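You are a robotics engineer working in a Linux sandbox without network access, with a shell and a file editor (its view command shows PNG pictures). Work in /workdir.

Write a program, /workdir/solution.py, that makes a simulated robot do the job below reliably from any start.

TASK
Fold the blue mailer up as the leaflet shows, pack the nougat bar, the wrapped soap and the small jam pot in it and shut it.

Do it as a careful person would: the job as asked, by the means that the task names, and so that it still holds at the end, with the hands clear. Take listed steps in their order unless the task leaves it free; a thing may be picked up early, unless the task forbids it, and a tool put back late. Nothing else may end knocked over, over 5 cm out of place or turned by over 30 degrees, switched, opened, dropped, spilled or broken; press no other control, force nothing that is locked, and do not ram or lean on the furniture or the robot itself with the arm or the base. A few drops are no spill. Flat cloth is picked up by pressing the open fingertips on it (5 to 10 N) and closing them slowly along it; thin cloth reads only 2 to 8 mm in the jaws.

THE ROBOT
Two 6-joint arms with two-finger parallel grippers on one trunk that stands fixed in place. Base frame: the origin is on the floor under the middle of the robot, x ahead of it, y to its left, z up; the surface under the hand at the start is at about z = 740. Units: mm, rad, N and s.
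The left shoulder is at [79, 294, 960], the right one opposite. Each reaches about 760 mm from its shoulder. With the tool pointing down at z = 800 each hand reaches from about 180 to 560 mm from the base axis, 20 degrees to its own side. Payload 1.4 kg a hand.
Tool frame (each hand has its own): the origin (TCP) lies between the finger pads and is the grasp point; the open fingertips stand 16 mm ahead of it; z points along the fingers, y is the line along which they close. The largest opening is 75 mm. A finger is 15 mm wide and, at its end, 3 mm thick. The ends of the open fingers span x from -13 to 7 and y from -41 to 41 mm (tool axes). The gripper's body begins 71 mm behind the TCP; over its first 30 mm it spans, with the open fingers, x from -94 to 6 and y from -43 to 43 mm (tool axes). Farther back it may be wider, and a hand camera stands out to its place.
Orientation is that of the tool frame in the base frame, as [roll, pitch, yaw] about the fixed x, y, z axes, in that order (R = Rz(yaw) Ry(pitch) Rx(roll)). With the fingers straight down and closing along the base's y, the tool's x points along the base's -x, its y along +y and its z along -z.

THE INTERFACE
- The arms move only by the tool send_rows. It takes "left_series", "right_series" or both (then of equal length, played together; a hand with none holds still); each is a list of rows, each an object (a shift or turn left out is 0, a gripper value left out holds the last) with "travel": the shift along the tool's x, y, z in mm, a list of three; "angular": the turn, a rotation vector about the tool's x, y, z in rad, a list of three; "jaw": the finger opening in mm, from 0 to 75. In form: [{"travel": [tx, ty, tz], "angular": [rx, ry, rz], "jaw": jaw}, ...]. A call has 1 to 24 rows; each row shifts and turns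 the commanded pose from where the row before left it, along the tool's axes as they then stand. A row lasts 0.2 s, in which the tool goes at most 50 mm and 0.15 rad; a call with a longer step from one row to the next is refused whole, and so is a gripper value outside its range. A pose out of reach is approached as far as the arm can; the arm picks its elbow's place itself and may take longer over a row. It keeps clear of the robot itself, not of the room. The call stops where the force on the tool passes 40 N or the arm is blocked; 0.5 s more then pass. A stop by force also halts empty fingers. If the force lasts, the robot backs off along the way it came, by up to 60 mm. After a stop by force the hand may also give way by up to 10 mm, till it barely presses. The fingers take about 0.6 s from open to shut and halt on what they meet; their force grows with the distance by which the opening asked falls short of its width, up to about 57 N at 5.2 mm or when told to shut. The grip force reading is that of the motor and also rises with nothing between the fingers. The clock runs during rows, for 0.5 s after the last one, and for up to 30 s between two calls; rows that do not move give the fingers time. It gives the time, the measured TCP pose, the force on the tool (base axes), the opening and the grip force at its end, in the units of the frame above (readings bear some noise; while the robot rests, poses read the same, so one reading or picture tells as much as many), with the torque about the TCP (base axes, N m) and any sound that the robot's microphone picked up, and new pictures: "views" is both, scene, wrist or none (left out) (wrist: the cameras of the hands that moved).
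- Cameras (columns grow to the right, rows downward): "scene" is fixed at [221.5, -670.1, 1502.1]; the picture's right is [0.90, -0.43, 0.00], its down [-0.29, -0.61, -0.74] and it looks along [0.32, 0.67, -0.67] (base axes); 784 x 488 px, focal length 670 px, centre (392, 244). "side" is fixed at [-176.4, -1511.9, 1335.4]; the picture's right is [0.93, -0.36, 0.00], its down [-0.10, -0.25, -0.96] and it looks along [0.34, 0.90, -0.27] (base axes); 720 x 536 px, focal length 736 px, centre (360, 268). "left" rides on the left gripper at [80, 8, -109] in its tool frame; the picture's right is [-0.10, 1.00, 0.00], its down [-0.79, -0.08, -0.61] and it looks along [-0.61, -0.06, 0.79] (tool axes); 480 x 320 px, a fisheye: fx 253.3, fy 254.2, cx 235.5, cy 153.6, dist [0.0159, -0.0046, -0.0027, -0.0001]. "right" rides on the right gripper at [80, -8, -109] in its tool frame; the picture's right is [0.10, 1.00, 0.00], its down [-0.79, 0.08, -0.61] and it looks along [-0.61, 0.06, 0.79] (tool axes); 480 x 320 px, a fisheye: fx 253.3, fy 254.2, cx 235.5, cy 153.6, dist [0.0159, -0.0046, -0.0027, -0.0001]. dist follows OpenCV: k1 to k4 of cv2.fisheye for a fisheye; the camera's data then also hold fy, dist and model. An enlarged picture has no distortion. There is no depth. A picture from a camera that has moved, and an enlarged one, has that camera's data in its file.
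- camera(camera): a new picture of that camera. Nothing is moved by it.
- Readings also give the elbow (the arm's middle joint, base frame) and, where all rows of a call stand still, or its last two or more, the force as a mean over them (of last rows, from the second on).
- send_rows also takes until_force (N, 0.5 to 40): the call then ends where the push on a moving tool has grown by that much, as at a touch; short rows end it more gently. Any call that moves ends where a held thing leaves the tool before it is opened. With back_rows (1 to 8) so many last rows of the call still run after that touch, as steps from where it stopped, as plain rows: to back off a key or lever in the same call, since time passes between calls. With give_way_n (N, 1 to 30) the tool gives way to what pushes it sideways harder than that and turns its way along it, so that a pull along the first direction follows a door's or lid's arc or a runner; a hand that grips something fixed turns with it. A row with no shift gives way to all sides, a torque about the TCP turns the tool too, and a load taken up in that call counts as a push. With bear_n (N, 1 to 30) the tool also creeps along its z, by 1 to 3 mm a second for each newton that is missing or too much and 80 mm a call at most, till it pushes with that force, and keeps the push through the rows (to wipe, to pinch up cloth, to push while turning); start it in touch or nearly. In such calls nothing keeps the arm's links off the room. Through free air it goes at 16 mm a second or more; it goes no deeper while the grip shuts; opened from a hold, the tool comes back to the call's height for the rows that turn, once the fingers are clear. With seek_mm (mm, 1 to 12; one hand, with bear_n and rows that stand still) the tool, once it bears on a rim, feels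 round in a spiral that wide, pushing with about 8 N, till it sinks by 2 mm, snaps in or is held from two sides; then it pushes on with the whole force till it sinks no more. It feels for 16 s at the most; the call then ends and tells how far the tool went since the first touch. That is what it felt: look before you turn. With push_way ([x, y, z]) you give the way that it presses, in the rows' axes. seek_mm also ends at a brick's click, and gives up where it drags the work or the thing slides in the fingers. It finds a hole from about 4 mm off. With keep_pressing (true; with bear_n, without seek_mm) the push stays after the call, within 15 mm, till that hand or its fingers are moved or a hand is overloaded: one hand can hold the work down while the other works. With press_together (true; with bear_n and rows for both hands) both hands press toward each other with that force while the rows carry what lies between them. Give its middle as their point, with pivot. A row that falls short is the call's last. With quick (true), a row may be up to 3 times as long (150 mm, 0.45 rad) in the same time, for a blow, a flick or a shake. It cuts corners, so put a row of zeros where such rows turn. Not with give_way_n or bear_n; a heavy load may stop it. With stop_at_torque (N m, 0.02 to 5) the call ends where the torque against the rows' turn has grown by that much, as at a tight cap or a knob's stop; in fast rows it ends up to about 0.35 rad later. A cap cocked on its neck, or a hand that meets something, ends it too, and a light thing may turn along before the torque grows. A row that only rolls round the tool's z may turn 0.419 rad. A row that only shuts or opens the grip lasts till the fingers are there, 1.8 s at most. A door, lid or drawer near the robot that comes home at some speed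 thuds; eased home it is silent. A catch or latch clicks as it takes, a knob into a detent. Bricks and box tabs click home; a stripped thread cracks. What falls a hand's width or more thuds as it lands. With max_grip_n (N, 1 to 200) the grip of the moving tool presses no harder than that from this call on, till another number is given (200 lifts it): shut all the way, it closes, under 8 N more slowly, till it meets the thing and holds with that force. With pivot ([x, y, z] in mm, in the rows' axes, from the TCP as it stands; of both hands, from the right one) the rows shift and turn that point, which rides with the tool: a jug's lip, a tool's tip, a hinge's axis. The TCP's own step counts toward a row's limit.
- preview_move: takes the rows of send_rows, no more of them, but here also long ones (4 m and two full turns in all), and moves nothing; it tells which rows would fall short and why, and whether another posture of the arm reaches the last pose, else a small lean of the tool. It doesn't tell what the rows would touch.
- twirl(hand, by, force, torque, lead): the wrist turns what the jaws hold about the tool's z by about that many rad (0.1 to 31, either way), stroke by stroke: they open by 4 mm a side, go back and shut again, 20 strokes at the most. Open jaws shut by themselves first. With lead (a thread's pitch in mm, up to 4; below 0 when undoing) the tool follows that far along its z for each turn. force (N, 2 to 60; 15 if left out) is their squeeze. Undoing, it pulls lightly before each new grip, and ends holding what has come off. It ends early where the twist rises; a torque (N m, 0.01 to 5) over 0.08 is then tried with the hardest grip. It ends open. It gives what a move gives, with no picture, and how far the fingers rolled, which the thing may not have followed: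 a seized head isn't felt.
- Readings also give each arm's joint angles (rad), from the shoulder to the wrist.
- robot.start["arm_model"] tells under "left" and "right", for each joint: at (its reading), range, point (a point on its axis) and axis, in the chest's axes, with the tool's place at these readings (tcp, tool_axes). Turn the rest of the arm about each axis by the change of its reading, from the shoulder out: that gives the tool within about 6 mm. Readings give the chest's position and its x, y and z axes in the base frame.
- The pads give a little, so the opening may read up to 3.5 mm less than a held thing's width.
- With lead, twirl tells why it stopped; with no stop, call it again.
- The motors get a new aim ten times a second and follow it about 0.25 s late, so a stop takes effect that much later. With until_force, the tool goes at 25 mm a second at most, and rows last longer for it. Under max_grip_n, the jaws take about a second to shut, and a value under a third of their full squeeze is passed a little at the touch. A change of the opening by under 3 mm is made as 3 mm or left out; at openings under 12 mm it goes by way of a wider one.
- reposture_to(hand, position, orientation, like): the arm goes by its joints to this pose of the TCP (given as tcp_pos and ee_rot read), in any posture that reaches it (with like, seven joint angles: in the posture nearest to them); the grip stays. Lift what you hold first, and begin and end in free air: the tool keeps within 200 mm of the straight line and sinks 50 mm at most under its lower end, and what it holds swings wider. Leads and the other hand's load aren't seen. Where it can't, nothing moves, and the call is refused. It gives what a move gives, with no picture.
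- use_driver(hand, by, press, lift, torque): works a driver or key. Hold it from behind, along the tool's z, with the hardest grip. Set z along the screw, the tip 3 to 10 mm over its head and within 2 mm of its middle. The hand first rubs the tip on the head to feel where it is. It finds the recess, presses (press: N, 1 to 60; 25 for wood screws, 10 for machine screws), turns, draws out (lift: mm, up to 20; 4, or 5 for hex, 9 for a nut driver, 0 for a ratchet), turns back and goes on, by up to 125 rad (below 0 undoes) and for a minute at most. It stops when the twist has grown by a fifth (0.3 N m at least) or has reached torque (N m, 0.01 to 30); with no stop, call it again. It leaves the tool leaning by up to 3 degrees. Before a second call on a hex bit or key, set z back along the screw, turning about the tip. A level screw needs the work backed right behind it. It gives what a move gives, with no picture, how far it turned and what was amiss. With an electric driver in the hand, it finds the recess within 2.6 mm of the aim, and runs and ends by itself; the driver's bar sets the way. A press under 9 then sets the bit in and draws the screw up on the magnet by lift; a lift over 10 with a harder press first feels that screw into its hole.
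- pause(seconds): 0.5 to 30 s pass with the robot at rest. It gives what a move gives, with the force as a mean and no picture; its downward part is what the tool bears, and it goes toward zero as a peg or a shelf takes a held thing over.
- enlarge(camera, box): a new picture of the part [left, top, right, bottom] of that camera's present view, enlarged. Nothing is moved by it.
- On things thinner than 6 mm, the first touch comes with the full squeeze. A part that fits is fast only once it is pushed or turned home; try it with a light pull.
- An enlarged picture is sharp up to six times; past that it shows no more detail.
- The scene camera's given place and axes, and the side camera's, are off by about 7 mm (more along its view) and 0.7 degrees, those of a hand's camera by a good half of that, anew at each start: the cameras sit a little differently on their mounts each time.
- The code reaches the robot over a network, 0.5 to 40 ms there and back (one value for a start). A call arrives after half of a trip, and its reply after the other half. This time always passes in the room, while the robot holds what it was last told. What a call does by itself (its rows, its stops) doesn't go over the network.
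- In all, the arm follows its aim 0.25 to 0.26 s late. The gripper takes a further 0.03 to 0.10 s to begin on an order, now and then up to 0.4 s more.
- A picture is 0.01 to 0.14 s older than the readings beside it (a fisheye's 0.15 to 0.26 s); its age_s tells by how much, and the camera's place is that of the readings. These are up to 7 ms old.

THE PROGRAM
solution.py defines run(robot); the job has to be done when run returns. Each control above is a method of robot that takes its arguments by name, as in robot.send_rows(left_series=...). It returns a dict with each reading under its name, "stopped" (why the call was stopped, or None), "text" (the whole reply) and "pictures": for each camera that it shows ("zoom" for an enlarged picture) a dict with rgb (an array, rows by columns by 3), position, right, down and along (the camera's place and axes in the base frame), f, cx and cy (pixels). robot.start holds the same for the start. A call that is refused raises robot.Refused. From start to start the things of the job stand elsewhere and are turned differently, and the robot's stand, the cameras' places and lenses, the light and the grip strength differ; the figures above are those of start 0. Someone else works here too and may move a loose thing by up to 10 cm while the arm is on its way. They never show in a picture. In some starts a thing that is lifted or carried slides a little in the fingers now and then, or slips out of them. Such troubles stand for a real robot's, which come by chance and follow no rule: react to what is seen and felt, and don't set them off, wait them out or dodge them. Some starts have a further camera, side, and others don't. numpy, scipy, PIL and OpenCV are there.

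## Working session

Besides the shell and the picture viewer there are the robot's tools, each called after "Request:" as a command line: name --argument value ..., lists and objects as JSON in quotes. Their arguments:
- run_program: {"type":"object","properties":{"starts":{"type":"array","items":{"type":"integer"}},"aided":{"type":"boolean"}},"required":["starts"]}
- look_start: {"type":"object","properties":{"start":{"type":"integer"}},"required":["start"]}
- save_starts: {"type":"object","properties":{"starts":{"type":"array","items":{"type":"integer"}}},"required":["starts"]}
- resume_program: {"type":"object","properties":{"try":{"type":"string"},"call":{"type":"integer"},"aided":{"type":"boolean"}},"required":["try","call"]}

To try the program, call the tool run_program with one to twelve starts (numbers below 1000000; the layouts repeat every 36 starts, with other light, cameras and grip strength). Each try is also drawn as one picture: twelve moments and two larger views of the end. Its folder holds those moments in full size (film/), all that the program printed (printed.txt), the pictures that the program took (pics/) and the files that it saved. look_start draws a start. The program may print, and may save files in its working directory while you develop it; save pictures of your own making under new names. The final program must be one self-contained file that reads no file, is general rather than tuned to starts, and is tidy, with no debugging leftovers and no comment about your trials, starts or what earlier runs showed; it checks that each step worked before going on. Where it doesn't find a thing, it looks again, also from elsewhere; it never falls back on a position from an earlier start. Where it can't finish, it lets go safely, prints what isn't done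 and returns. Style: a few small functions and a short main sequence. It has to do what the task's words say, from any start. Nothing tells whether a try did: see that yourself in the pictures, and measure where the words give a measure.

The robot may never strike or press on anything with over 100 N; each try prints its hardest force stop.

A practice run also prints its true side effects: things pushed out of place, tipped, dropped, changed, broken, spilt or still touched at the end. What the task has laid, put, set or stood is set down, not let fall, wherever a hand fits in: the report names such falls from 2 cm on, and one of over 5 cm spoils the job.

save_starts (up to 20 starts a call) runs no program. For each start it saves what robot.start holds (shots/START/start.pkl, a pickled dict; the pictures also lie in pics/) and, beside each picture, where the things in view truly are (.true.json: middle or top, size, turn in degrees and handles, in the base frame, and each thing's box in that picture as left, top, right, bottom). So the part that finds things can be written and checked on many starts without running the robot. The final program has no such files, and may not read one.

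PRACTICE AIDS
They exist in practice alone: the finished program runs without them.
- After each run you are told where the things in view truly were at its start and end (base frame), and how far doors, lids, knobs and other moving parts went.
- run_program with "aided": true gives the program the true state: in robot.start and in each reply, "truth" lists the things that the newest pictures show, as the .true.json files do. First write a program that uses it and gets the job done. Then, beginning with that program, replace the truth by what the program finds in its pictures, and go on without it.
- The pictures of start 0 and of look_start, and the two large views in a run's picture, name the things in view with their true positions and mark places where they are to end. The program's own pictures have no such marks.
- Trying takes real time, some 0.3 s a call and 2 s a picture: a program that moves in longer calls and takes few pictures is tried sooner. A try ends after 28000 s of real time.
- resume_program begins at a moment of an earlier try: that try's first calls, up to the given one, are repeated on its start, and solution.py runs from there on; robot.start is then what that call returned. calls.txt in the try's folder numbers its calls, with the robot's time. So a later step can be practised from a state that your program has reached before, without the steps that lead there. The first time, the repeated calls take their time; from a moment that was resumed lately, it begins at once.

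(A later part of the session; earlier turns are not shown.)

```bash
cd /workdir && cat src/e_*.py
```

```text
# ---------------------------------------------------------------- the goods

Good = namedtuple('Good', 'name length width height tint depth grip_height grip_force slot')
GOODS = (Good('nougat bar', 85, 30, 17, vec(-.10, -.30), 17, 7, 5.5, 2),
         Good('soap', 58, 40, 20, vec(-.31, -.04), 20, 11.5, 14, 47),
         Good('jam pot', 45, 45, 30, vec(-.06, .22), 6, 15, 14, -45.5))
WOOD = vec(.25, .44)
HANDY_SPOT = vec(405, 25, TABLE)


def footprint(good):
    if good.length == good.width:
        return np.array([rot(Z, angle) @ U for angle in range(0, 360, 15)]) * good.width / 2
    return np.array([(x * good.length / 2, y * good.width / 2, 0) for x, y in ((1, 1), (-1, 1), (-1, -1), (1, -1))])


def match_good(sight, good, middle, reach, cell, yaws):
    """The score and pose of the best match near middle: the good's tint within its outline, bare wood around."""
    picture, camera = sight
    half, count = int(70 / cell), int(reach / cell)
    colours, seen = plan_view(picture, camera, middle[:2] - cell * (half + count), (2 * (half + count) + 1,) * 2, cell,
                              good.height)
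    tint = -np.diff(np.log(colours + 6))
    wood = seen & (norm(tint - WOOD, axis=-1) < .2)
    if wood.mean() < .1:
        return 0, None
    tint -= np.median(tint[wood], 0)
    share = tint @ good.tint / (good.tint @ good.tint)
    alike = np.float32(seen * np.clip(share, 0, 1) * (norm(tint - share[..., None] * good.tint, axis=-1) < .14))
    bare = np.float32(seen & (norm(tint, axis=-1) < .1))
    eye, matches = camera[:3, 3] - (*middle[:2], TABLE + good.height), []
    for yaw in yaws if good.length > good.width else yaws[:1]:
        top = footprint(good) @ rot(Z, yaw).T
        outline = np.r_[top, top + (eye - top) * good.depth / (eye[2] + good.depth)][:, :2]
        shape = np.zeros((2 * half + 1,) * 2, 'f4')
        cv2.fillConvexPoly(shape, cv2.convexHull(np.int32((outline / cell + half) * 16)), 1, shift=4)
        ring = cv2.dilate(shape, np.ones((int(8 / cell) * 2 + 1,) * 2, 'u1')) - shape
        scores = (cv2.matchTemplate(alike, shape / shape.sum() - ring / ring.sum(), cv2.TM_CCORR)
                  * (.4 + .6 * cv2.matchTemplate(bare, ring / ring.sum(), cv2.TM_CCORR)))
        _, score, _, place = cv2.minMaxLoc(scores)
        matches.append((score, *(middle[:2] + cell * (vec(*place) - count)), yaw))
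    score, x, y, yaw = max(matches)
    return score, pose(rot(Z, yaw), (x, y, TABLE))


def find_good(sight, good, middles):
    """The score and pose of the good within some 60 mm of any of these places."""
    score, place = max((match_good(sight, good, middle, 60, 3, np.arange(0, 180, 10)) for middle in middles),
                       key=lambda match: match[0])
    if score > 0:
        score, place = match_good(sight, good, place[:3, 3], 14, 1, heading(place[:, 0]) + np.arange(-12, 12.1, 1.5))
    return score, place


def around(middle, along, across):
    return [middle + (x, y, 0) for x in along for y in across]


def survey_goods(bot, goods, turn):
    """Looks over the table from several places; gives the pose of each good that was found."""
    best = {good.name: (.35, None) for good in goods}
    for x, y, azimuth, lean in (270, 200, -20, 0), (400, 200, -60, 5), (490, 90, -10, 15), (380, 20, -80, 10):
        bot.go(LEFT, tool_at(leaning(azimuth + turn, lean), (x, y, TABLE + 200)), jaw=75, max_grip_n=200)
        sight = bot.photograph(LEFT)
        for good in goods:
            match = find_good(sight, good, around(vec(200, -130, TABLE), range(0, 601, 100), range(0, 501, 100)))
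            best[good.name] = max(best[good.name], match, key=lambda match: match[0])
        if min(score for score, _ in best.values()) > .55:
            break
    return {name: place for name, (_, place) in best.items() if place is not None}


def hand_is_clear(bot, goal, others):
    """Whether the open hand keeps off the tray and the other goods at that pose."""
    hull = apply(inv(bot.box) @ goal, [(x, y, z) for x, z in ((-100, -55), (10, -55), (55, -90), (100, -110))
                                       for y in (-45, 45)])
    tips = apply(goal, [(x, y, 10) for x in (-18, 12) for y in (-36, 36)])
    return (not np.all(abs(hull[:, :2]) < (70, 140), 1).any()
            and not any(np.all(abs(apply(inv(place), tips)[:, :2]) < (good.length / 2, good.width / 2), 1).any()
                        for good, place in others))


def hover_over(goal):
    return up(45) @ goal @ up(-30)


def plan_grasp(bot, good, place, others):
    """A grasp from which the good can be set into its slot: the poses for taking and for leaving it."""
    arm, middle = bot.arms[LEFT], place[:3, 3]
    bearing = arm.bearing(middle)
    turns = (0, -30, 30, -60, 60, -90) if good.length == good.width else [(heading(place[:, 0]) - bearing + 90) % 180 - 90]
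    for lean in 32, 27, 37, 22:
        u = 1.6 * (lean - 32)
        ahead = np.clip(8 - u, -(good.length - good.width) / 2, (good.length - good.width) / 2) - 3
        for turn in turns:
            take = pose(rot(Z, bearing + turn), middle) @ tool_at(leaning(0, lean), (-ahead, 0, good.grip_height))
            if arm.ease([hover_over(take), take]) > .1 and hand_is_clear(bot, take, others):
                return take, tool_at(leaning(0, lean), (u, good.slot, good.grip_height + CARD / 2 + .5))


def plan_drag(bot, good, place, others):
    """For a good that can't be packed as it lies: a grasp, if need be askew and by its near end, and its goal."""
    arm, middle, plans = bot.arms[LEFT], place[:3, 3], []
    bearing = arm.bearing(middle)
    for axis, depth, width in (0, good.length, good.width), (1, good.width, good.length):
        angle = (heading(place[:, axis]) - bearing + 90) % 180 - 90 if depth != width else 0
        bites = (25, 18, 13) if depth != width else (depth / 2 + 7,)
        for most, bite, lean in product((90, 45, 30, 20, 12), bites, (10, 25, 37, 42, 47, 51, 54)):
            turn = np.clip(angle, -most, most)
            roll = np.clip(1.5 * (angle - turn), -20, 20)
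            cost = abs(angle - turn) / 10 + (25 - bite) / 6 + abs(lean - 25) / 30 + max(0, lean - 47) / 5
            tip = middle + rot(Z, bearing + angle) @ U * (bite - depth / 2) + .45 * good.height * Z
            if width < 60:
                plans.append((cost, tool_at(leaning(bearing + turn, lean, roll=roll), tip),
                              tool_at(leaning(arm.bearing(HANDY_SPOT), lean, roll=roll), HANDY_SPOT + tip[2] * Z - TABLE * Z)))
    plans = [plan[1:] for plan in sorted(plans, key=lambda plan: plan[0]) if hand_is_clear(bot, plan[1], others)]
    return next((plan for plan in plans if arm.ease([hover_over(plan[0]), *plan]) > .03), None)


def see_again(bot, good, place):
    """The good's pose from a close look, or None if it is gone."""
    score, place = find_good(bot.photograph(LEFT), good, around(place[:3, 3], (0, -70, 70), (0, -70, 70)))
    return place if score > .42 else None


def stayed(before, after):
    return abs(after[:2, 3] - before[:2, 3]).max() < 12 and abs(after[:, 0] @ before[:, 1]) < sin(10)


def drag(bot, good, start, end):
    """Takes hold of the good and slides it over the table."""
    bot.go(LEFT, up(20) @ start @ up(-15), start, jaw=75, step=10)
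    bot.go(LEFT, *[up(k / 5) @ start for k in range(7)], jaw=0, max_grip_n=good.grip_force)
    if bot.opening(LEFT) > 12:
        bot.go(LEFT, up(2) @ end, step=15, turn=3)
    bot.go(LEFT, jaw=75)
    bot.go(LEFT, hover_over(bot.arms[LEFT].goal), step=15, max_grip_n=200)


def pack(bot, good, take, leave):
    """Takes the good, carries it low to the tray and sets it down in its slot; tells whether it got there."""
    def holding():
        return bot.opening(LEFT) > 12

    beside = shift(-30, 175 - good.slot) @ leave
    bot.go(LEFT, up(25) @ take @ up(-10), take, jaw=min(75, good.width + 22), step=15)
    bot.go(LEFT, *[up(k / 10) @ take for k in range(7)], jaw=0, max_grip_n=good.grip_force)
    for goal, step in (up(28) @ take @ up(-10), 10), (bot.box @ up(36) @ beside, 25), (bot.box @ up(80) @ beside, 25):
        bot.go(LEFT, goal, step=step, turn=6)
        if not holding():
            return False
    bot.look(LEFT, {'lid': 2})
    bot.move(LEFT, shift(-8, 0, 80) @ leave, step=20)
    held = holding()
    bot.move(LEFT, up(8) @ leave, step=12)
    bot.move(LEFT, leave, leave, step=3)
    bot.move(LEFT, leave, leave, leave, up(10) @ leave, jaw=bot.opening(LEFT) + 7, step=5)
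    bot.move(LEFT, up(60) @ leave, shift(-20, 0, 100) @ leave, up(120) @ beside, step=25)
    return held


def pack_goods(bot):
    """Packs the goods, those first that can be taken as they lie."""
    left, places = list(GOODS), {}
    for attempt in range(16):
        if any(good.name not in places for good in left):
            places.update(survey_goods(bot, [good for good in left if good.name not in places], attempt % 3 * 12))
        known = sorted(((good, places[good.name]) for good in left if good.name in places),
                       key=lambda pair: norm(pair[1][:3, 3] - bot.arms[LEFT].points[0]))
        if not known:
            continue

        def plan(planner, good, place):
            return planner(bot, good, place, [pair for pair in known if pair[0] is not good])

        planner, good, place, poses = next(((planner, *pair, poses) for planner in (plan_grasp, plan_drag) for pair in known
                                            if (poses := plan(planner, *pair))), [None] * 4)
        if not poses:
            places.clear()
            continue
        bot.go(LEFT, hover_over(poses[0]), jaw=75, max_grip_n=200)
        del places[good.name]
        now = see_again(bot, good, place)
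        if now is not None and not stayed(place, now):
            places[good.name] = now
        elif now is not None and planner is plan_drag:
            drag(bot, good, *(plan(planner, good, now) or poses))
        elif now is not None and pack(bot, good, *(plan(planner, good, now) or poses)):
            left = [other for other in left if other is not good]
        if not left:
            return
    raise Stuck('not packed: ' + ', '.join(good.name for good in left))
```

```bash
cd /workdir && cat src/a_geom.py src/c_robot.py
```

```text
"""Folds the blue mailer, packs the nougat bar, the soap and the jam pot in it and shuts it.

Lengths are in mm, angles in degrees (joints in rad) and poses are 4 x 4 matrices. The mailer's frame
has its origin in the middle of the base panel, U toward the lid, V to the left and Z up.
"""
import re
from collections import namedtuple
from contextlib import suppress
from itertools import product

import cv2
import numpy as np
from numpy.linalg import norm
from scipy.spatial.transform import Rotation

LEFT, RIGHT = 'left', 'right'
SIDE = {LEFT: 1, RIGHT: -1}
OTHER = {LEFT: RIGHT, RIGHT: LEFT}
U, V, Z = np.eye(3)
TABLE = 740.
CARD = 2.5


class Stuck(Exception):
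    """A step of the job could not be done."""


# ---------------------------------------------------------------- poses

def vec(*values):
    return np.array(values, float)


def sin(angle):
    return np.sin(np.radians(angle))


def cos(angle):
    return np.cos(np.radians(angle))


def heading(way):
    return np.degrees(np.arctan2(way[1], way[0]))


def rot(axis, angle):
    return cv2.Rodrigues(axis * np.radians(angle))[0]


def rotvec(turn):
    return Rotation.from_matrix(turn[:3, :3]).as_rotvec()


def pose(turn=np.eye(3), place=(0, 0, 0)):
    result = np.eye(4)
    result[:3, :3], result[:3, 3] = turn, place
    return result


def shift(x=0, y=0, z=0):
    return pose(place=(x, y, z))


def inv(frame):
    return pose(frame[:3, :3].T, -frame[:3, :3].T @ frame[:3, 3])


def apply(frame, points):
    return np.asarray(points, float) @ frame[:3, :3].T + frame[:3, 3]


def about(point, axis, angle):
    turn = rot(axis, angle)
    return pose(turn, point - turn @ point)


def twist(frame):
    """A small pose as six numbers: the turn as mm of arc at 200 mm, and the shift."""
    return np.r_[200 * rotvec(frame), frame[:3, 3]]


def untwist(x):
    return pose(cv2.Rodrigues(x[:3] / 200)[0], x[3:6])


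def blend(a, b, part):
    step = twist(inv(a) @ b)
    return a @ untwist(step * part)


def steps_between(a, b, step, turn):
    x = twist(inv(a) @ b)
    return max(1, int(np.ceil(max(norm(x[3:]) / step, np.degrees(norm(x[:3]) / 200) / turn))))


def on_table(x, y, yaw):
    return pose(rot(Z, yaw), (x, y, TABLE + CARD / 2))


def least_squares(residual, x, rounds):
    """Gauss-Newton; gives the solution and its information matrix."""
    for _ in range(rounds):
        r = residual(x)
        jac = np.stack([(residual(x + .01 * d) - r) / .01 for d in np.eye(len(x))], 1)
        x = x - np.linalg.lstsq(jac, r, rcond=None)[0]
    return x, jac.T @ jac


# ---------------------------------------------------------------- the mailer's shape

def mailer_panels():
    """name: (parent, a point of the crease, the crease's axis, outline), all as in the flat blank."""
    panels = {
        'base': (None, None, None, [(-56.5, -93.3), (56.5, -93.3), (56.5, 93.3), (-56.5, 93.3)]),
        'front': ('base', -56.5 * U, V, [(-56.5, -91), (-56.5, 91), (-117.7, 91), (-117.7, 10), (-111, 8),
                                         (-107.5, 0), (-111, -8), (-117.7, -10), (-117.7, -91)]),
        'back': ('base', 56.5 * U, -V, [(56.5, -91), (117.7, -91), (117.7, 91), (56.5, 91)]),
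        'lid': ('back', 117.7 * U, -V, [(117.7, -82), (227.5, -82), (227.5, 82), (117.7, 82)]),
        'tuck': ('lid', 227.5 * U, -V, [(227.5, -78), (262, -78), (270, -76), (277, -71), (281, -64), (282.5, -57),
                                        (282.5, 57), (281, 64), (277, 71), (270, 76), (262, 78), (227.5, 78)])}
    ear = [(60.3, 89.9), (115.3, 89.9), (113.5, 118), (100, 143.3), (64, 143.3), (60.3, 139.5)]
    for hand, s in SIDE.items():
        for name, parent, crease, outline in (
                ('front ear', 'front', 89.9, [(-u, v) for u, v in ear]),
                ('back ear', 'back', 89.9, ear),
                ('outer', 'base', 93.3, [(-56.5, 93.3), (56.5, 93.3), (58, 98), (58, 154.3), (-58, 154.3), (-58, 98)]),
                ('top', hand + ' outer', 154.3, [(-54, 154.3), (54, 154.3), (54, 161.1), (-54, 161.1)]),
                ('inner', hand + ' top', 161.1, [(-54, 161.1), (54, 161.1), (51, 221.3), (-51, 221.3)]),
                ('wing', 'lid', 82, [(121, 82), (221, 82), (202.5, 135), (167, 135), (147, 122.5), (132, 108.5),
                                     (124, 96)])):
            panels[f'{hand} {name}'] = (parent, s * crease * V, s * U, [(u, s * v) for u, v in outline])
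    return panels


PANELS = mailer_panels()


def panel_frames(folds):
    """Where each panel of the flat blank gets to when the creases are folded by these angles."""
    frames = {'base': np.eye(4)}
    for name, (parent, point, axis, _) in PANELS.items():
        if parent:
            frames[name] = frames[parent] @ about(point, axis, folds[name]) if name in folds else frames[parent]
    return frames


def panel(name, **folds):
    return panel_frames(folds)[name]


def inside(outline, points):
    a = np.asarray(outline, float)
    b = np.roll(a, -1, 0)
    x, y = points[:, :1], points[:, 1:2]
    crossing = a[:, 0] + (b[:, 0] - a[:, 0]) * (y - a[:, 1]) / (b[:, 1] - a[:, 1] + 1e-12)
    return (((a[:, 1] > y) != (b[:, 1] > y)) & (x < crossing)).sum(1) % 2 == 1


def edge_points():
    """Points along all outlines: their panel, place, outward way and whether the card is cut there."""
    owner, places, ways = [], [], []
    for index, (*_, outline) in enumerate(PANELS.values()):
        corners = np.c_[outline, np.zeros(len(outline))]
        for a, b in zip(corners, np.roll(corners, -1, 0)):
            count = int(norm(b - a) // 5)
            out = np.cross(b - a, Z) / norm(b - a)
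            out = -out if inside(outline, ((a + b) / 2 + .3 * out)[None])[0] else out
            owner += [index] * count
            places += [a + (b - a) * (k + .5) / count for k in range(count)]
            ways += [out] * count
    places, ways = np.array(places), np.array(ways)
    joined = np.any([inside(outline, places + .8 * ways) for *_, outline in PANELS.values()], 0)
    return np.array(owner), places, ways, ~joined


EDGE_PANEL, EDGE_PLACE, EDGE_OUT, EDGE_CUT = edge_points()


# ---------------------------------------------------------------- the arms

TIP = vec(-1.5, 0, 16)
SAG = np.radians([0, .06, 0, .46, .3, 0])
GIVE = SAG + 1 / vec(200, 280, 240, 20, 14, 10)
FLAW_SPREAD = np.r_[200 * np.radians([.5, .7, .7, 3, 2, 4]), [1] * 3, [6] * 3, [1.4] * 3, [10] * 3]
SIX = [0, 1, 3, 4, 5, 6]
STRAIGHT_ELBOW = .42


class Blocked(Stuck):
    """A move was stopped by force."""


def read_pose(reply, hand):
    return pose(Rotation.from_euler('xyz', reply[hand + '_ee_rot']).as_matrix(), reply[hand + '_tcp_pos'])


def read_joints(reply, hand):
    return np.array(reply[hand + '_joint angles'])[SIX]


def facing(way, camera_side):
    """The tool's axes with the fingers along way and the camera toward camera_side."""
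    z = way / norm(way)
    y = np.cross(z, camera_side) / norm(np.cross(z, camera_side))
    return np.stack([np.cross(y, z), y, z], 1)


def leaning(azimuth, lean=0, tilt=0, roll=0):
    """The tool's axes, pointing down and by lean toward azimuth, with the camera behind."""
    return rot(Z, azimuth) @ rot(V, -lean) @ rot(U, tilt) @ rot(Z, roll) @ facing(-Z, -U)


def tool_at(axes, place, point=TIP):
    """The tool's pose that brings its point to the place."""
    return pose(axes, np.asarray(place, float) - axes @ point)


def fingertip(side, opening):
    return TIP + side * opening / 2 * V


class Arm:
    """An arm's kinematics, the flaws of its readings (joints, camera, shoulder) and its present aim."""

    def __init__(self, start, hand):
        model, chest = start['arm_model'][hand], np.array(start['chest position'])
        self.rest, self.limits = np.array(model['at'])[SIX], np.array(model['range'])[SIX]
        self.limits[2, 0] = STRAIGHT_ELBOW
        self.points, self.axes = np.array(model['point'])[SIX] + chest, np.array(model['axis'])[SIX]
        self.axes /= norm(self.axes, axis=1)[:, None]
        self.tool = pose(Rotation.from_matrix(np.array(model['tool_axes']).T).as_matrix(), model['tcp'] + chest)
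        self.hand, self.flaws, self.tip_offset = hand, np.zeros(18), np.zeros(3)
        self.mount = inv(read_pose(start, hand)) @ camera_pose(start['pictures'][hand])
        self.goal, self.sent, self.push = read_pose(start, hand), read_pose(start, hand), np.zeros(3)
        self.adrift = False

    def forward(self, joints):
        """The tool's pose, and a point and the way of each joint's axis."""
        frame, points, axes = np.eye(4), [], []
        for point, axis, angle in zip(self.points, self.axes, np.degrees(joints - self.rest)):
            points.append(apply(frame, point))
            axes.append(frame[:3, :3] @ axis)
            frame = frame @ about(point, axis, angle)
        return frame @ self.tool, np.array(points), np.array(axes)

    def inverse(self, target, joints):
        for _ in range(30):
            tool, points, axes = self.forward(joints)
            error = np.r_[target[:3, 3] - tool[:3, 3], 200 * rotvec(target @ inv(tool))]
            if norm(error) < .05:
                break
            jac = np.vstack([np.cross(axes, tool[:3, 3] - points).T, 200 * axes.T])
            change = np.linalg.solve(jac.T @ jac + 25 * np.eye(6), jac.T @ error)
            joints = np.clip(joints + change * min(1, .5 / (abs(change).max() + 1e-9)), *self.limits.T)
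        return joints, norm(error)

    def sagged(self, joints):
        """The joints' angles with the wrist's bending under the hand's weight."""
        tool, points, axes = self.forward(joints)
        moment = .7 * apply(tool, (-44, 0, -100)) + .35 * points[5] + .45 * points[4] - 1.5 * points
        return joints + SAG * (np.cross(moment, -9.81e-3 * Z) * axes).sum(1)

    def true_camera(self, sagged, carried, flaws):
        wrist = self.forward(sagged + flaws[:6] / 200)[0]
        shoulder = shift(*self.points[0]) @ untwist(flaws[12:]) @ shift(*-self.points[0])
        return shoulder @ wrist @ carried @ untwist(flaws[6:12])

    def true_tool(self, joints, read=None):
        carried = self.mount if read is None else inv(self.forward(joints)[0]) @ read @ self.mount
        return self.true_camera(self.sagged(joints), carried, self.flaws) @ inv(self.mount) @ shift(*self.tip_offset)

    def command(self, goal, push, joints):
        """The pose to ask for so that the tool truly is at the goal and pushes there with that force."""
        asked = goal
        for _ in range(3):
            joints, miss = self.inverse(asked, joints)
            tool, points, axes = self.forward(joints)
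            asked = goal @ inv(self.true_tool(joints)) @ tool
        torques = np.cross(axes, apply(tool, TIP) - points) @ push / 1000
        return self.forward(joints + GIVE * torques)[0] @ inv(tool) @ asked, joints, miss

    def bearing(self, place):
        return heading(place[:2] - self.points[0, :2])

    def ease(self, goals, least_elbow=0):
        """How far these poses keep from the joints' ends and from the trunk; below 0 they are out of reach."""
        joints, worst = vec(-np.radians(self.bearing(goals[0][:3, 3])), 1, 1.2, .5, 1.57, 0), 1
        for goal in goals:
            _, joints, miss = self.command(goal, np.zeros(3), joints)
            room = min(apply(goal, (0, 0, -240))[0] - 125, (goal @ self.mount)[0, 3] - 170)
            worst = min(worst, room / 150, joints[2] - least_elbow, abs(joints[:, None] - self.limits).min() - miss / 50)
        return worst


class Bot:
    """The robot, with what it knows of the mailer: its pose (box) and the angles of its creases (folds)."""

    def __init__(self, robot):
        self.robot, self.reply = robot, robot.start
        self.arms = {hand: Arm(robot.start, hand) for hand in SIDE}
        self.box, self.folds, self.clicks = np.eye(4), {}, 0

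    def opening(self, hand):
        return self.reply[hand + '_grip_width']

    def measured(self, hand):
        return self.arms[hand].true_tool(read_joints(self.reply, hand), read_pose(self.reply, hand))

    def aim(self, hand):
        """The hand's present aim in the mailer's frame."""
        return inv(self.box) @ self.arms[hand].goal

    def move(self, hand, *goals, **how):
        """Like go, with the poses in the mailer's frame."""
        self.go(hand, *[self.box @ goal for goal in goals], **how)

    def go(self, hand, *goals, jaw=None, push=(0, 0, 0), step=40, turn=7, **options):
        """Moves through true poses; jaw is one opening or one for each pose, push a force in the mailer's axes."""
        arm, way = self.arms[hand], []
        goals, push = goals or [arm.goal], self.box[:3, :3] @ push
        jaws = np.broadcast_to(np.array(jaw, float), len(goals))
        for k, goal in enumerate(goals):
            count = max(steps_between(arm.goal, goal, step, turn), 1 + (not way and norm(push - arm.push) > 1))
            for part in np.arange(1, count + 1) / count:
                way.append((blend(arm.goal, goal, part), jaws[k] * part + jaws[max(k - 1, 0)] * (1 - part)))
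            arm.goal = goal
        ticks, joints = [], read_joints(self.reply, hand)
        for k, (goal, opening) in enumerate(way):
            force = arm.push + (push - arm.push) * min(1, (k + 1) / min(len(way), 3))
            asked, joints, _ = arm.command(goal, force, joints)
            ticks.append((asked, opening))
        arm.push = push
        self.send(hand, ticks, options)

    def send(self, hand, ticks, options, again=2):
        """Sends commanded poses with their openings, and goes on after a stop that was not by force."""
        arm, other, played, rows = self.arms[hand], self.arms[OTHER[hand]], [], []
        while ticks and len(rows) < 24:
            target, opening = ticks[0]
            count = steps_between(arm.sent, target, 49, 8.3)
            played.append((blend(arm.sent, target, 1 / count), opening))
            step, arm.sent = inv(arm.sent) @ played[-1][0], played[-1][0]
            rows.append({'travel': step[:3, 3].tolist(), 'angular': rotvec(step).tolist()})
            if not np.isnan(opening):
                rows[-1]['jaw'] = float(np.clip(opening, 0, 75))
            ticks = ticks[count == 1:]
        resting = read_pose(self.reply, other.hand)
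        self.reply = self.robot.send_rows(**{hand + '_series': rows}, **options)
        text, stopped = self.reply['text'], self.reply['stopped']
        self.clicks += sum(line.count('click') for line in text.splitlines() if line.startswith('heard'))
        if stopped or 'out of reach' in text:
            arm.sent, arm.adrift = read_pose(self.reply, hand), True
            ticks = played[int(re.findall(r'row (\d+)', stopped or '')[0]) - 1 if 'row' in str(stopped) else -1:] + ticks
            again -= 1
        if stopped:
            held, other.sent, other.adrift = other.sent, resting, True
            if 'left the tool' not in stopped:
                for each in arm, other:
                    each.goal, each.push = self.measured(each.hand), np.zeros(3)
                raise Blocked(f'the {hand} hand met something')
            self.send(other.hand, [(held, np.nan)], {}, 0)
        if ticks and again >= 0:
            self.send(hand, ticks, options, again)

    def park(self, hand, **how):
        self.go(hand, tool_at(leaning(20 * SIDE[hand], 10), (290, SIDE[hand] * 400, 950)), **how)

    def settle(self, hand):
        """After a stop the commanded pose is known only roughly; in free air this sets it anew."""
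        arm = self.arms[hand]
        if arm.adrift and not arm.push.any():
            with suppress(self.robot.Refused):
                self.reply = self.robot.reposture_to(
                    hand=hand, position=arm.sent[:3, 3].tolist(), like=list(self.reply[hand + '_joint angles']),
                    orientation=Rotation.from_matrix(arm.sent[:3, :3]).as_euler('xyz').tolist())
                arm.adrift = False

    def photograph(self, hand):
        """A picture from the hand's camera, with that camera's true pose."""
        self.settle(hand)
        self.reply = self.robot.pause(seconds=.5)
        arm, joints = self.arms[hand], read_joints(self.reply, hand)
        picture = self.robot.camera(camera=hand)['pictures'][hand]
        carried = inv(arm.forward(joints)[0]) @ camera_pose(picture)
        return picture, arm.true_camera(arm.sagged(joints), carried, arm.flaws)

    def look(self, hand, loose={}, slack=5):
        """Brings the mailer's pose and the loose folds up to date from the hand's camera."""
        picture, camera = self.photograph(hand)
        box, spread = on_table(*self.box[:2, 3], heading(self.box[:, 0])), vec(2, 2, 2 * slack, slack, slack, 1.5)
        starts = [(box, self.folds)] + [(box, {**self.folds, name: self.folds.get(name, 0) + s * loose[name]})
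                                        for name in loose for s in (-1, 1) if loose[name] >= 8]
        starts.append((follow_mailer(picture, camera, box, self.folds), self.folds))
        count, view, folds, _ = max((fit_mailer(picture, inv(box) @ camera, folds, spread, loose)
                                     for box, folds in starts), key=lambda fit: fit[0])
        if count >= 35:
            self.box, self.folds = camera @ inv(view), folds
        return count >= 35


# ---------------------------------------------------------------- calibration

def measure_blank(bot, hand, sights):
    """Fits the flat blank in the hand's picture and adds that sight to the list."""
    picture, camera = bot.photograph(hand)
    arm, joints = bot.arms[hand], read_joints(bot.reply, hand)
    found = find_blank([(picture, camera)], heading(bot.box[:, 0]) + np.arange(-24, 25, 2))
    count, view, _, information = max((fit_mailer(picture, inv(box) @ camera, {}, np.full(6, 100), {})
                                       for box in (bot.box, found) if box is not None), key=lambda fit: fit[0])
    if count >= 60:
        doubt = .4 * np.linalg.inv(information) + np.diag([.6] * 3 + [.7] * 3) ** 2
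        carried = inv(arm.forward(joints)[0]) @ camera_pose(picture)
        sights.append((hand, arm.sagged(joints), carried, view, np.linalg.cholesky(np.linalg.inv(doubt)).T))


def solve_flaws(bot, sights):
    """Finds the blank's pose and both arms' flaws from all sights; gives the worst sight's misfit."""
    def unpack(x):
        return on_table(x[0], x[1], x[2] / 3), {LEFT: x[3:21], RIGHT: x[21:]}

    def residual(x):
        box, flaws = unpack(x)
        misfits = [weight @ twist(inv(box @ view) @ bot.arms[hand].true_camera(sagged, carried, flaws[hand]))
                   for hand, sagged, carried, view, weight in sights]
        return np.concatenate([x[3:] / np.tile(FLAW_SPREAD, 2)] + misfits)

    x = np.r_[bot.box[:2, 3], 3 * heading(bot.box[:, 0]), bot.arms[LEFT].flaws, bot.arms[RIGHT].flaws]
    x = least_squares(residual, x, 2)[0]
    bot.box, flaws = unpack(x)
    for hand in SIDE:
        bot.arms[hand].flaws = flaws[hand]
    return norm(residual(x)[36:].reshape(-1, 6), axis=1).max(initial=0)


def first_in_reach(arm, goals):
    return next((goal for goal in goals if arm.ease([goal]) > .08), None)


def measure_tips(bot, hand):
    """Brings the fingertips so near the blank that they show against it, and finds their true places."""
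    arm, offsets = bot.arms[hand], []
    ray = TIP - arm.mount[:3, 3]
    for u, v, height in (0, 30, 50), (14, 18, 42), (-14, 6, 46):
        behind = apply(bot.box, (u, v * SIDE[hand], 0))
        turns = [leaning(arm.bearing(behind), lean) for lean in range(0, 45, 5)]
        goal = first_in_reach(arm, [tool_at(axes, behind + axes @ ray * height / (axes[2] @ ray)) for axes in turns])
        if goal is not None:
            bot.go(hand, goal, jaw=75)
            bot.reply = bot.robot.pause(seconds=.5)
            picture = bot.robot.enlarge(camera=hand, box=[145, 90, 335, 170])['pictures']['zoom']
            offsets.append(find_tips(picture, inv(read_pose(bot.reply, hand)) @ camera_pose(picture), bot.opening(hand)))
    offsets = [offset for offset in offsets if offset is not None]
    if offsets:
        arm.tip_offset = np.median(offsets, 0)
    return bool(offsets)


def survey_blank(bot, hand, sights):
    """Looks at the blank in several postures; tells whether the sights agree."""
    arm = bot.arms[hand]
    middle = apply(bot.box, (20, np.clip(150 * SIDE[hand] - bot.box[1, 3], -60, 60), 0))
    for lean, tilt, roll, height in ((10, 0, 0, 170), (10, 20, 70, 120), (35, 0, 60, 130), (40, -15, -10, 90),
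                                     (30, 10, -70, 130), (0, -20, -70, 110), (0, 0, 0, 80)):
        turns = [leaning(arm.bearing(middle), lean + extra, tilt, roll) for extra in sorted(range(-30, 50, 5), key=abs)]
        goal = first_in_reach(arm, [pose(axes, middle + height * (Z - axes[:, 2] * (1, 1, 0))) for axes in turns])
        if goal is not None:
            bot.go(hand, goal, jaw=75)
            measure_blank(bot, hand, sights)
            if solve_flaws(bot, sights) > 9:
                return False
    return sum(sight[0] == hand for sight in sights) >= 5 and measure_tips(bot, hand)


def calibrate(bot):
    """Learns where the hands truly are, with the flat blank as the target; starts anew if that was moved."""
    views = [(picture, camera_pose(picture)) for picture in bot.robot.start['pictures'].values()]
    for _ in range(3):
        found, sights = find_blank(views, range(-90, 91, 3)), []
        if found is not None:
            bot.box = found
            for hand in SIDE:
                measure_blank(bot, hand, sights)
            solve_flaws(bot, sights)
            bot.park(LEFT)
            if survey_blank(bot, RIGHT, sights):
                bot.park(RIGHT)
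                if survey_blank(bot, LEFT, sights):
                    bot.park(LEFT)
                    return
        for hand in SIDE:
            bot.arms[hand].flaws = np.zeros(18)
            bot.go(hand, tool_at(leaning(-20 * SIDE[hand]), (320, SIDE[hand] * 170, 950)))
        views = [bot.photograph(hand) for hand in SIDE]
    raise Stuck('the flat mailer was not found')
```

```bash
cd /workdir && cat src/d_fold.py
```

```text
# ---------------------------------------------------------------- front and back walls

PINCH_V = -25
FINGER = np.array([(x, s * y, z) for z, y, xs in ((16, 3, (5, -8)), (5, 4.5, (6, -17)), (-5, 6, (6.5, -25)),
                                                  (-15, 7.5, (7, -34)), (-25, 9, (8, -45)), (-37, 13, (9, -60)))
                   for x in xs for s in (1, -1)], float)


def up(height):
    return shift(z=height)


def sweep(start, end, step):
    return np.linspace(start, end, int(abs(end - start) / step) + 2)[1:]


def shut(bot, hand, **how):
    """Closes the fingers where they are and gives the opening."""
    grip = bot.aim(hand)
    bot.move(hand, up(1) @ grip, up(.5) @ grip, grip, jaw=0, **how)
    return bot.opening(hand)


def pry_pose(tilt, opening=72, back=0):
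    """One fingertip on the base just inside the front crease, the other beyond the front wall's edge."""
    return tool_at(rot(V, tilt) @ facing(-Z, -V), (-47 - back, PINCH_V, CARD / 2), fingertip(-1, opening))


def handier_place(bot, least_x):
    """A pose near the blank's own where its front wall is easier to reach, away from the goods and the leaflet."""
    def ease(box):
        return bot.arms[RIGHT].ease([box @ pry_pose(tilt) for tilt in (-14, 34)], least_elbow=.95)

    old, best = apply(bot.box, EDGE_PLACE), (ease(bot.box), None)
    changes = [(x, y, turn) for x in range(-60, 41, 20) for y in range(0, -181, -30) for turn in range(0, -41, -10)]
    if best[0] > .03:
        return None
    for x, y, turn in sorted(changes, key=lambda change: norm(vec(*change) * (1, .7, 4))):
        moved = shift(x, y) @ bot.box @ pose(rot(Z, turn))
        new = apply(moved, EDGE_PLACE)
        left_edge = np.where(abs(new[:, :1] - old[:, 0]) < 25, old[:, 1], -70).max(1)
        if (best[0] < .13 and new[:, 0].max() < max(old[:, 0].max() + 10, 600) and moved[0, 3] > least_x
                and (new[:, 1] < left_edge + 3).all()):
            best = max(best, (ease(moved), moved), key=lambda pair: pair[0])
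    return best[1]


def slide_blank(bot, place):
    """Slides the blank there under both fingertips; pressed on a side flap, it turns with them."""
    arm, change = bot.arms[RIGHT], place @ inv(bot.box)
    spots = [apply(bot.box, (0, v, CARD / 2)) for v in (-190, -125, -40, 30)]
    start = max((tool_at(leaning(arm.bearing(spot), lean), spot) for spot in spots for lean in (5, 20)),
                key=lambda start: min(.15, arm.ease([start, change @ start])))
    way = (inv(place) @ (change @ start - start))[:3, 3]
    bot.go(RIGHT, up(60) @ start, up(5) @ start, jaw=56)
    bot.go(RIGHT, start, step=2, push=-9 * Z)
    bot.box = place
    bot.go(RIGHT, change @ start, step=8, turn=3, push=4.5 * way / norm(way) - 9 * Z)
    bot.go(RIGHT, up(50) @ change @ start, step=12)


def refind_blank(bot):
    """Looks for the blank from high above its last known place."""
    arm, above = bot.arms[RIGHT], bot.box[:3, 3] + 160 * Z
    bot.go(RIGHT, max((tool_at(leaning(arm.bearing(above), lean), above) for lean in (10, 25, 40)),
                      key=lambda goal: min(.15, arm.ease([goal]))), jaw=72)
    found = find_blank([bot.photograph(RIGHT)], heading(bot.box[:, 0]) + np.arange(-48, 49, 3))
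    bot.box = bot.box if found is None else found
    bot.look(RIGHT, {'front': 8})


def hover_at_front(bot, least_x):
    """Comes over the front wall and looks until the blank is found right under the hand and in easy reach."""
    for _ in range(6):
        place, before = handier_place(bot, least_x), bot.box
        if place is not None:
            slide_blank(bot, place)
        else:
            bot.move(RIGHT, up(45) @ pry_pose(-2), jaw=72)
            if bot.look(RIGHT, {'front': 8}) and norm(twist(inv(before) @ bot.box)) < 20:
                return
        refind_blank(bot)
    raise Stuck('the front wall could not be reached')


def pry_front(bot, press):
    """Holds the base down with one finger while the other catches the front wall's edge and tips it up."""
    bot.move(RIGHT, up(4) @ pry_pose(-2), jaw=72)
    bot.move(RIGHT, pry_pose(-2), step=2, push=-8 * Z)
    bot.move(RIGHT, *[pry_pose(-2)] * 3, push=-press * Z)
    bot.move(RIGHT, *[pry_pose(-2, back=-k) for k in (.2, .4, .6)], jaw=0, max_grip_n=10, push=-press * Z)
    width = bot.opening(RIGHT)
    bot.move(RIGHT, *[pry_pose(tilt, width, 36 - width / 2) for tilt in sweep(0, 32, 4)], push=(2 - press) * Z)
    bot.go(RIGHT, jaw=75, push=(2 - press) * Z, max_grip_n=200)
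    bot.folds['front'] = bot.folds.get('front', 0) * .6 + 12


def front_grip(angle, height, v=PINCH_V, skew=0):
    """The fingers on both faces of the front wall, with their tips so high above its crease."""
    return panel('front', front=angle) @ tool_at(rot(Z, skew) @ facing(U, -V), (-56.5 - height, v, 0))


def pinch_front(bot):
    """Gets one finger under the half-raised front wall and lifts it upright between both."""
    lean, rest = 14, bot.folds['front']

    def edge(angle):
        return apply(panel('front', front=angle), (-117.7, PINCH_V, -CARD / 2))

    depth = (edge(rest)[2] - .75) / cos(lean)

    def width(angle):
        return depth * cos(lean + angle) / sin(lean + angle) + CARD

    def fork(angle, extra=0):
        return tool_at(rot(V, -lean) @ facing(-Z, -V), edge(angle), fingertip(1, width(angle) + extra) - depth * Z)

    bot.move(RIGHT, shift(-7, 0, 30) @ fork(rest, 8), shift(-7, 0, 1) @ fork(rest, 8), jaw=min(75, width(rest) + 8))
    bot.move(RIGHT, fork(rest, 4), step=4)
    bot.move(RIGHT, *map(fork, np.linspace(rest, rest + 3, 5)), jaw=0, max_grip_n=12, push=-5 * Z)
    bot.move(RIGHT, *map(fork, sweep(rest + 3, rest + 13, 3)), push=-5 * Z)
    bot.move(RIGHT, *map(fork, sweep(rest + 13, 90 - lean, 6)), jaw=0, max_grip_n=200, push=-6 * Z)
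    bot.move(RIGHT, front_grip(88, 63 - depth), push=-4 * Z)
    bot.folds['front'] = 87
    if 1.5 < bot.opening(RIGHT) < 4.5 and bot.look(RIGHT, {'front': 2}):
        u, v, _ = apply(inv(bot.box @ panel('front', **bot.folds)) @ bot.measured(RIGHT), TIP)
        return -56.5 - u, v
    bot.go(RIGHT, jaw=50)
    bot.folds['front'] = rest


def take_front_wall(bot):
    """Ends with the front wall upright in the right hand; gives the grip's height and place along it."""
    press, least_x = 25, bot.box[0, 3] - 75
    for _ in range(12):
        try:
            hover_at_front(bot, least_x)
            if bot.folds['front'] < 17:
                pry_front(bot, press)
            elif grip := pinch_front(bot):
                return grip
        except Blocked:
            press = max(19, press - 2)
            bot.go(RIGHT, jaw=75, max_grip_n=200)
            bot.go(RIGHT, up(25) @ bot.arms[RIGHT].goal)
    raise Stuck('the front wall could not be raised')


def crease_walls(bot, grip):
    """Hangs the blank from its front wall; the left hand takes a back ear and overbends both walls."""
    hinge = pose(rot(Z, 20) @ rot(U, 35), (300, -80, 980)) @ shift(56.5)
    bot.move(RIGHT, up(60) @ front_grip(85, *grip), up(220) @ front_grip(62, *grip),
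             inv(bot.box) @ hinge @ front_grip(62, *grip), step=25, turn=6)
    hanging = 28
    bot.box = hinge @ about(-56.5 * U, V, 62 - hanging)

    def ear_grip(v=100):
        return tool_at(facing(-V, -U), (88, v, 0))

    bot.move(LEFT, ear_grip(200), jaw=70)
    bot.move(LEFT, ear_grip(), step=25)
    if not 1.3 < shut(bot, LEFT) < 4.5:
        raise Stuck('the back ear was not caught')

    def bent(front, back=0, v=100):
        return about(-56.5 * U, V, hanging - front) @ panel('back', back=back) @ ear_grip(v)

    bot.move(LEFT, *map(bent, sweep(hanging, 148, 7)))
    bot.move(LEFT, *map(bent, sweep(148, 15, 7)))
    bot.move(LEFT, *[bent(15, angle) for angle in sweep(0, 160, 7)])
    bot.robot.pause(seconds=4)
    bot.move(LEFT, *[bent(15, angle) for angle in sweep(160, 80, 7)], bent(28, 70))
    bot.go(LEFT, jaw=60)
    bot.move(LEFT, bent(28, 70, 190))
    bot.park(LEFT)


def lay_down(bot, grip, place):
    """Sets the blank down there and holds it by the upright front wall, clear of the left ears."""
    bot.box = place
    bot.move(RIGHT, up(150) @ front_grip(62, *grip), up(40) @ front_grip(70, *grip), up(2) @ front_grip(88, *grip),
             step=20)
    bot.move(RIGHT, front_grip(75, *grip), front_grip(62, *grip), jaw=36)
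    bot.move(RIGHT, front_grip(62, 100, -55, 25))
    bot.folds = {'front': 57, 'back': 66}
    if not bot.look(RIGHT, {'front': 8, 'back': 8, 'lid': 4}, slack=10):
        raise Stuck('the blank was not found after laying it down')
    angle = bot.folds['front']
    bot.move(RIGHT, *[front_grip(angle + 2, height, -55, 25) for height in (80, 50, 33)], jaw=30, step=20)
    bot.move(RIGHT, *[front_grip(angle + more, 33, -55, 25) for more in (4, 6, 8, 10)], jaw=0)
    if not 1.3 < bot.opening(RIGHT) < 4.5:
        raise Stuck('the front wall was not caught again')
    bot.move(RIGHT, front_grip(90, 33, -55, 25), push=-4 * Z)
    bot.box, bot.folds['front'] = place, 90
    bot.move(RIGHT, front_grip(90, 33, -55, 25), step=15, push=-10 * Z)


# ---------------------------------------------------------------- ears

def rod(side, azimuth, pitch):
    """The tool's axes with the shut fingers reaching in from that side, turned by azimuth toward the lid."""
    return facing(vec(sin(azimuth) * cos(pitch), -side * cos(azimuth) * cos(pitch), -sin(pitch)),
                  vec(-cos(azimuth), -side * sin(azimuth), 0))


def front_ear_path(side):
    """The shut fingers sweep the front ear round until it nearly lies on the front wall."""
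    axes = facing(vec(.18, -.84 if side > 0 else .36, -1), side * V)
    wall, path = panel('front', front=90), []
    finger = (FINGER - TIP) @ axes.T @ wall[:3, :3]
    finger = finger[finger[:, 0] > -22]
    for angle in (-25, 0, 20, 40, 60, 80, 100, 120, 135, 150, 160, 168, 174):
        normal = vec(0, -side * sin(angle), cos(angle))
        touch = vec(-91.5, side * (89.9 + 38 * cos(angle)), 38 * sin(angle)) - normal * CARD / 2
        path.append(tool_at(axes, apply(wall, touch - finger[(finger @ normal).argmax()] * (0, 1, 1))))
    return path


def back_ear_path(side, wall):
    way = ((0, -22, 172), (0, -16, 124), (.05, 2, 127), (.2, 20, 122), (.5, 34, 106), (.75, 37, 86), (.9, 29, 64),
           (1, 18, 55), (1, 10, 52), (1, 5, 52))
    return [tool_at(rod(side, 25 + 21 * part, 32 + 8 * part), apply(panel('back', back=wall), (80.5, side * v, off)))
            for part, off, v in way]


def fold_ears(bot, hand):
    """Overbends both ears of the hand's side so that they stay turned in."""
    side = SIDE[hand]
    front, back = front_ear_path(side), back_ear_path(side, bot.folds['back'])
    walls = {'back': 4, 'lid': 3}
    bot.move(hand, shift(0, side * 40, 90) @ front[0], jaw=0)
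    bot.look(hand, walls)
    bot.move(hand, shift(0, side * 10, 30) @ front[0], front[0])
    bot.move(hand, *front[1:-3], step=15)
    bot.move(hand, *front[-3:], shift(-2) @ front[-1], push=-4.5 * U)
    bot.move(hand, front[-5], front[-7], shift(0, side * 20, 70) @ front[-7])
    bot.folds[hand + ' front ear'] = 87
    bot.move(hand, shift(-30, side * 40, 90) @ back[0])
    bot.look(hand, {**walls, hand + ' front ear': 5})
    back = back_ear_path(side, bot.folds['back'] - 2 * (side > 0))
    bot.move(hand, *back[:2])
    bot.move(hand, *back[2:], step=15)
    bot.move(hand, back[-3], shift(-10, side * 10, 70) @ back[-3])
    bot.folds[hand + ' back ear'] = 87


def stroke_back_wall(bot):
    """A stroke along the top of the left back ear pulls the back wall up; it springs back only a little."""
    start, *stroke = [tool_at(rod(1, 20, 12), (u, 73, z)) for u, z in ((38, 63), (30, 61), (20, 57), (12, 53))]
    bot.move(LEFT, shift(0, 10, 43) @ start, up(33) @ start)
    bot.move(LEFT, start, step=12, push=-6 * Z)
    bot.move(LEFT, *stroke, step=6, push=-8 * Z)
    bot.move(LEFT, up(15) @ stroke[-1], up(45) @ stroke[-1], shift(-20, 80, 75) @ stroke[-1])
    bot.folds['back'] = 76


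def astride_axes(side, tilt, lean):
    return rot(U, -side * tilt) @ rot(V, -lean) @ facing(-Z, -U)


def at_ears(side, u, v, height):
    return tool_at(astride_axes(side, 0, 38), (u, side * v, height))


def right_walls(bot):
    """Takes the right ears and turns the back and front walls upright, against the hold of the left double wall."""
    def grip(wall, angle):
        way, u = (1, 20) if wall == 'back' else (-1, -11)
        return about(way * 56.5 * U, way * V, 90 - angle) @ at_ears(-1, u, 89.9, 26)

    presses, hover = {wall: [12, 15, 19, 19, 22, 22] for wall in ('back', 'front')}, shift(-45, -15, 60) @ grip('back', 88)
    while all(presses.values()):
        bot.move(RIGHT, hover, jaw=30)
        bot.look(RIGHT, {'front': 8, 'back': 8, 'lid': 3, 'right back ear': 4}, slack=3)
        wall = min(presses, key=bot.folds.get)
        angle = bot.folds[wall]
        if angle > 85:
            bot.move(RIGHT, shift(0, -75, 10) @ hover)
            return
        bot.move(RIGHT, shift(-15, 0, 45) @ grip(wall, angle), grip(wall, angle), step=20)
        shut(bot, RIGHT)
        bot.go(LEFT, jaw=0, max_grip_n=12)
        bot.move(RIGHT, *[grip(wall, 88)] * 3, turn=2.5, push=-presses[wall].pop(0) * Z)
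        bot.go(LEFT, jaw=0, max_grip_n=200)
        bot.folds[wall] = 87
        bot.move(RIGHT, grip(wall, 88), grip(wall, 88), shift(-15, 0, 45) @ grip(wall, 88), jaw=30)
    raise Stuck('the walls would not stay upright')


# ---------------------------------------------------------------- side walls

def astride(side, height, opening=9):
    """One finger on each face of the side wall."""
    return tool_at(astride_axes(side, 0, 30), (-8, side * (94.5 - opening / 2), height))


def caliper(side, fold, low=32):
    """One fingertip backs the upright outer wall, the other holds the inner wall at that fold."""
    along = np.interp(fold, (90, 150), (45, 51))
    inner = (vec(93.3 - 6.8 * sin(fold / 2), 61 + 6.8 * cos(fold / 2)) + along * vec(-sin(fold), cos(fold))
             + CARD / 2 * vec(cos(fold), sin(fold)))
    span = vec(94.6, low) - inner
    v, z = inner + span / 2
    return tool_at(astride_axes(side, -heading(span), 30), (-8, side * v, z)), norm(span)


def raise_side(bot, hand, lift):
    """The other hand lifts this side of the box and lowers its flap onto the fingers, which push it up and over."""
    side, holder = SIDE[hand], OTHER[hand]
    (over, width), hold = caliper(side, 70), bot.aim(holder)

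    def finger(v, z, opening=0):
        return tool_at(over[:3, :3], (-8, side * v, z), fingertip(-side, opening))

    pokes = [(7, 190, 100)] + [(u, v, 24) for u in (20, -8) for v in (125, 85, 85, 125)]
    bot.move(hand, *[at_ears(side, *poke) for poke in pokes], jaw=0)
    bot.move(hand, finger(255, 135))
    bot.move(holder, lift @ hold, step=15)
    bot.move(hand, finger(260, 55), finger(185, 57))
    bot.move(holder, *[blend(hold, lift @ hold, part) for part in (.7, .45, .25, .12, .05)])
    bot.move(holder, hold, hold, hold, push=-8 * Z)
    bot.folds.update({hand + ' outer': 28, hand + ' top': 5, hand + ' inner': 5})
    bot.move(hand, finger(152, 88), finger(120, 98, width / 2), finger(95, 106, width), jaw=(0, width / 2, width), step=20)
    bot.move(hand, finger(72, 105, width), finger(56, 94, width), over, step=15)
    rolls, widths = zip(*[caliper(side, fold, np.interp(fold, (90, 150), (32, 13))) for fold in (90, 105, 120, 135, 148)])
    bot.move(hand, *rolls, jaw=widths)
    bot.folds.update({f'{hand} {name}': 90 for name in ('front ear', 'back ear', 'outer', 'top', 'inner')})


def squeeze_side(bot, hand):
    """Squeezes the rolled inner wall flat on the ears, which clamps them."""
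    side, widths = SIDE[hand], (38, 32, 25, 18, 11)
    bot.move(hand, *[astride(side, 9 + k, width - 2) for k, width in enumerate(widths)], jaw=widths, max_grip_n=200)
    bot.move(hand, *[astride(side, height) for height in (13.5, 14, 14.5)], jaw=0)
    if not 6.5 < bot.opening(hand) < 11:
        raise Stuck(f'the {hand} wall did not roll over')


def press_tabs(bot, hand):
    """Leans the hand till its palm lies on the double wall and sinks with a light grip till both tabs have clicked."""
    def palm(height, u=24):
        return tool_at(astride_axes(side, 0, 47), (u, side * 90, height))

    def creep(height, **how):
        if bot.clicks < 2:
            bot.move(hand, *[up(height * k / 4) @ bot.aim(hand) for k in range(1, 5)], **how)

    def sink(step, lowest, most, **how):
        while bot.clicks < 2 and apply(bot.aim(hand), TIP)[2] > lowest and bot.reply[hand + '_contact_force'][2] < most:
            creep(-step, **how)

    side = SIDE[hand]
    if bot.clicks >= 2:
        return
    bot.move(hand, astride(side, 16), astride(side, 20), palm(30, 0), palm(30, 38), palm(26), jaw=13, step=10, turn=4)
    for grip in 9, 12, 6, 9:
        if bot.clicks < 2:
            bot.move(hand, palm(14), jaw=12, step=4, max_grip_n=200)
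            sink(2.5, 3, 14)
            creep(2, jaw=0, max_grip_n=grip)
            sink(1.5, -9, 27, jaw=0, max_grip_n=grip)
            bot.move(hand, palm(14), palm(20), palm(26), jaw=14, max_grip_n=200)
    if not bot.clicks:
        raise Stuck(f'the tabs of the {hand} wall did not click')
    bot.move(hand, astride(side, 26), jaw=18, turn=5)


def hold_side(bot, hand):
    side = SIDE[hand]
    bot.move(hand, *[astride(side, height) for height in (80, 78, 50, 26)], jaw=26)
    bot.move(hand, *[astride(side, height) for height in (25, 24.5, 24)], jaw=0)
    if not 6.5 < bot.opening(hand) < 11:
        raise Stuck(f'the {hand} wall was not caught')


def release_side(bot, hand, away):
    grip = bot.aim(hand)
    bot.move(hand, up(1) @ grip, up(2) @ grip, up(3) @ grip, shift(-10, 0, 70) @ grip, shift(*away) @ grip, jaw=28)


def release_front(bot):
    grip = bot.aim(RIGHT)
    bot.go(RIGHT, jaw=40)
    bot.move(RIGHT, grip @ up(-50), shift(0, -60, 40) @ grip @ up(-50))


def carry(bot, hand, place, height=6):
    """The hand that holds the box takes it there."""
    grip = bot.aim(hand)
    bot.move(hand, up(height) @ grip, inv(bot.box) @ place @ up(height) @ grip, step=25, turn=5)
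    bot.box = place
    bot.move(hand, grip, push=-6 * Z)


def fold_tray(bot):
    """Steps 2 to 5 of the leaflet. The left wall clamps the ears until the right one is locked."""
    x = 395 + np.clip(bot.box[0, 3] - 450, 0, 15)
    grip = take_front_wall(bot)
    crease_walls(bot, grip)
    lay_down(bot, grip, on_table(x, -280, -12))
    fold_ears(bot, LEFT)
    bot.move(LEFT, shift(0, 130, 30) @ bot.aim(LEFT))
    carry(bot, RIGHT, on_table(x - 10, -175, -25), 4)
    stroke_back_wall(bot)
    raise_side(bot, LEFT, about(-150 * V, U, 15))
    squeeze_side(bot, LEFT)
    release_front(bot)
    carry(bot, LEFT, on_table(x + 5, -175, -10))
    fold_ears(bot, RIGHT)
    right_walls(bot)
    left_clicks, bot.clicks = bot.clicks, 0
    raise_side(bot, RIGHT, up(25) @ about(93.3 * V, -U, 14))
    squeeze_side(bot, RIGHT)
    press_tabs(bot, RIGHT)
    shut(bot, RIGHT, push=-8 * Z)
    bot.clicks = left_clicks
    press_tabs(bot, LEFT)
    release_side(bot, LEFT, (-20, 120, 130))
    carry(bot, RIGHT, on_table(x, -185, -40))
    release_side(bot, RIGHT, (10, -40, 150))
    bot.park(RIGHT)
```

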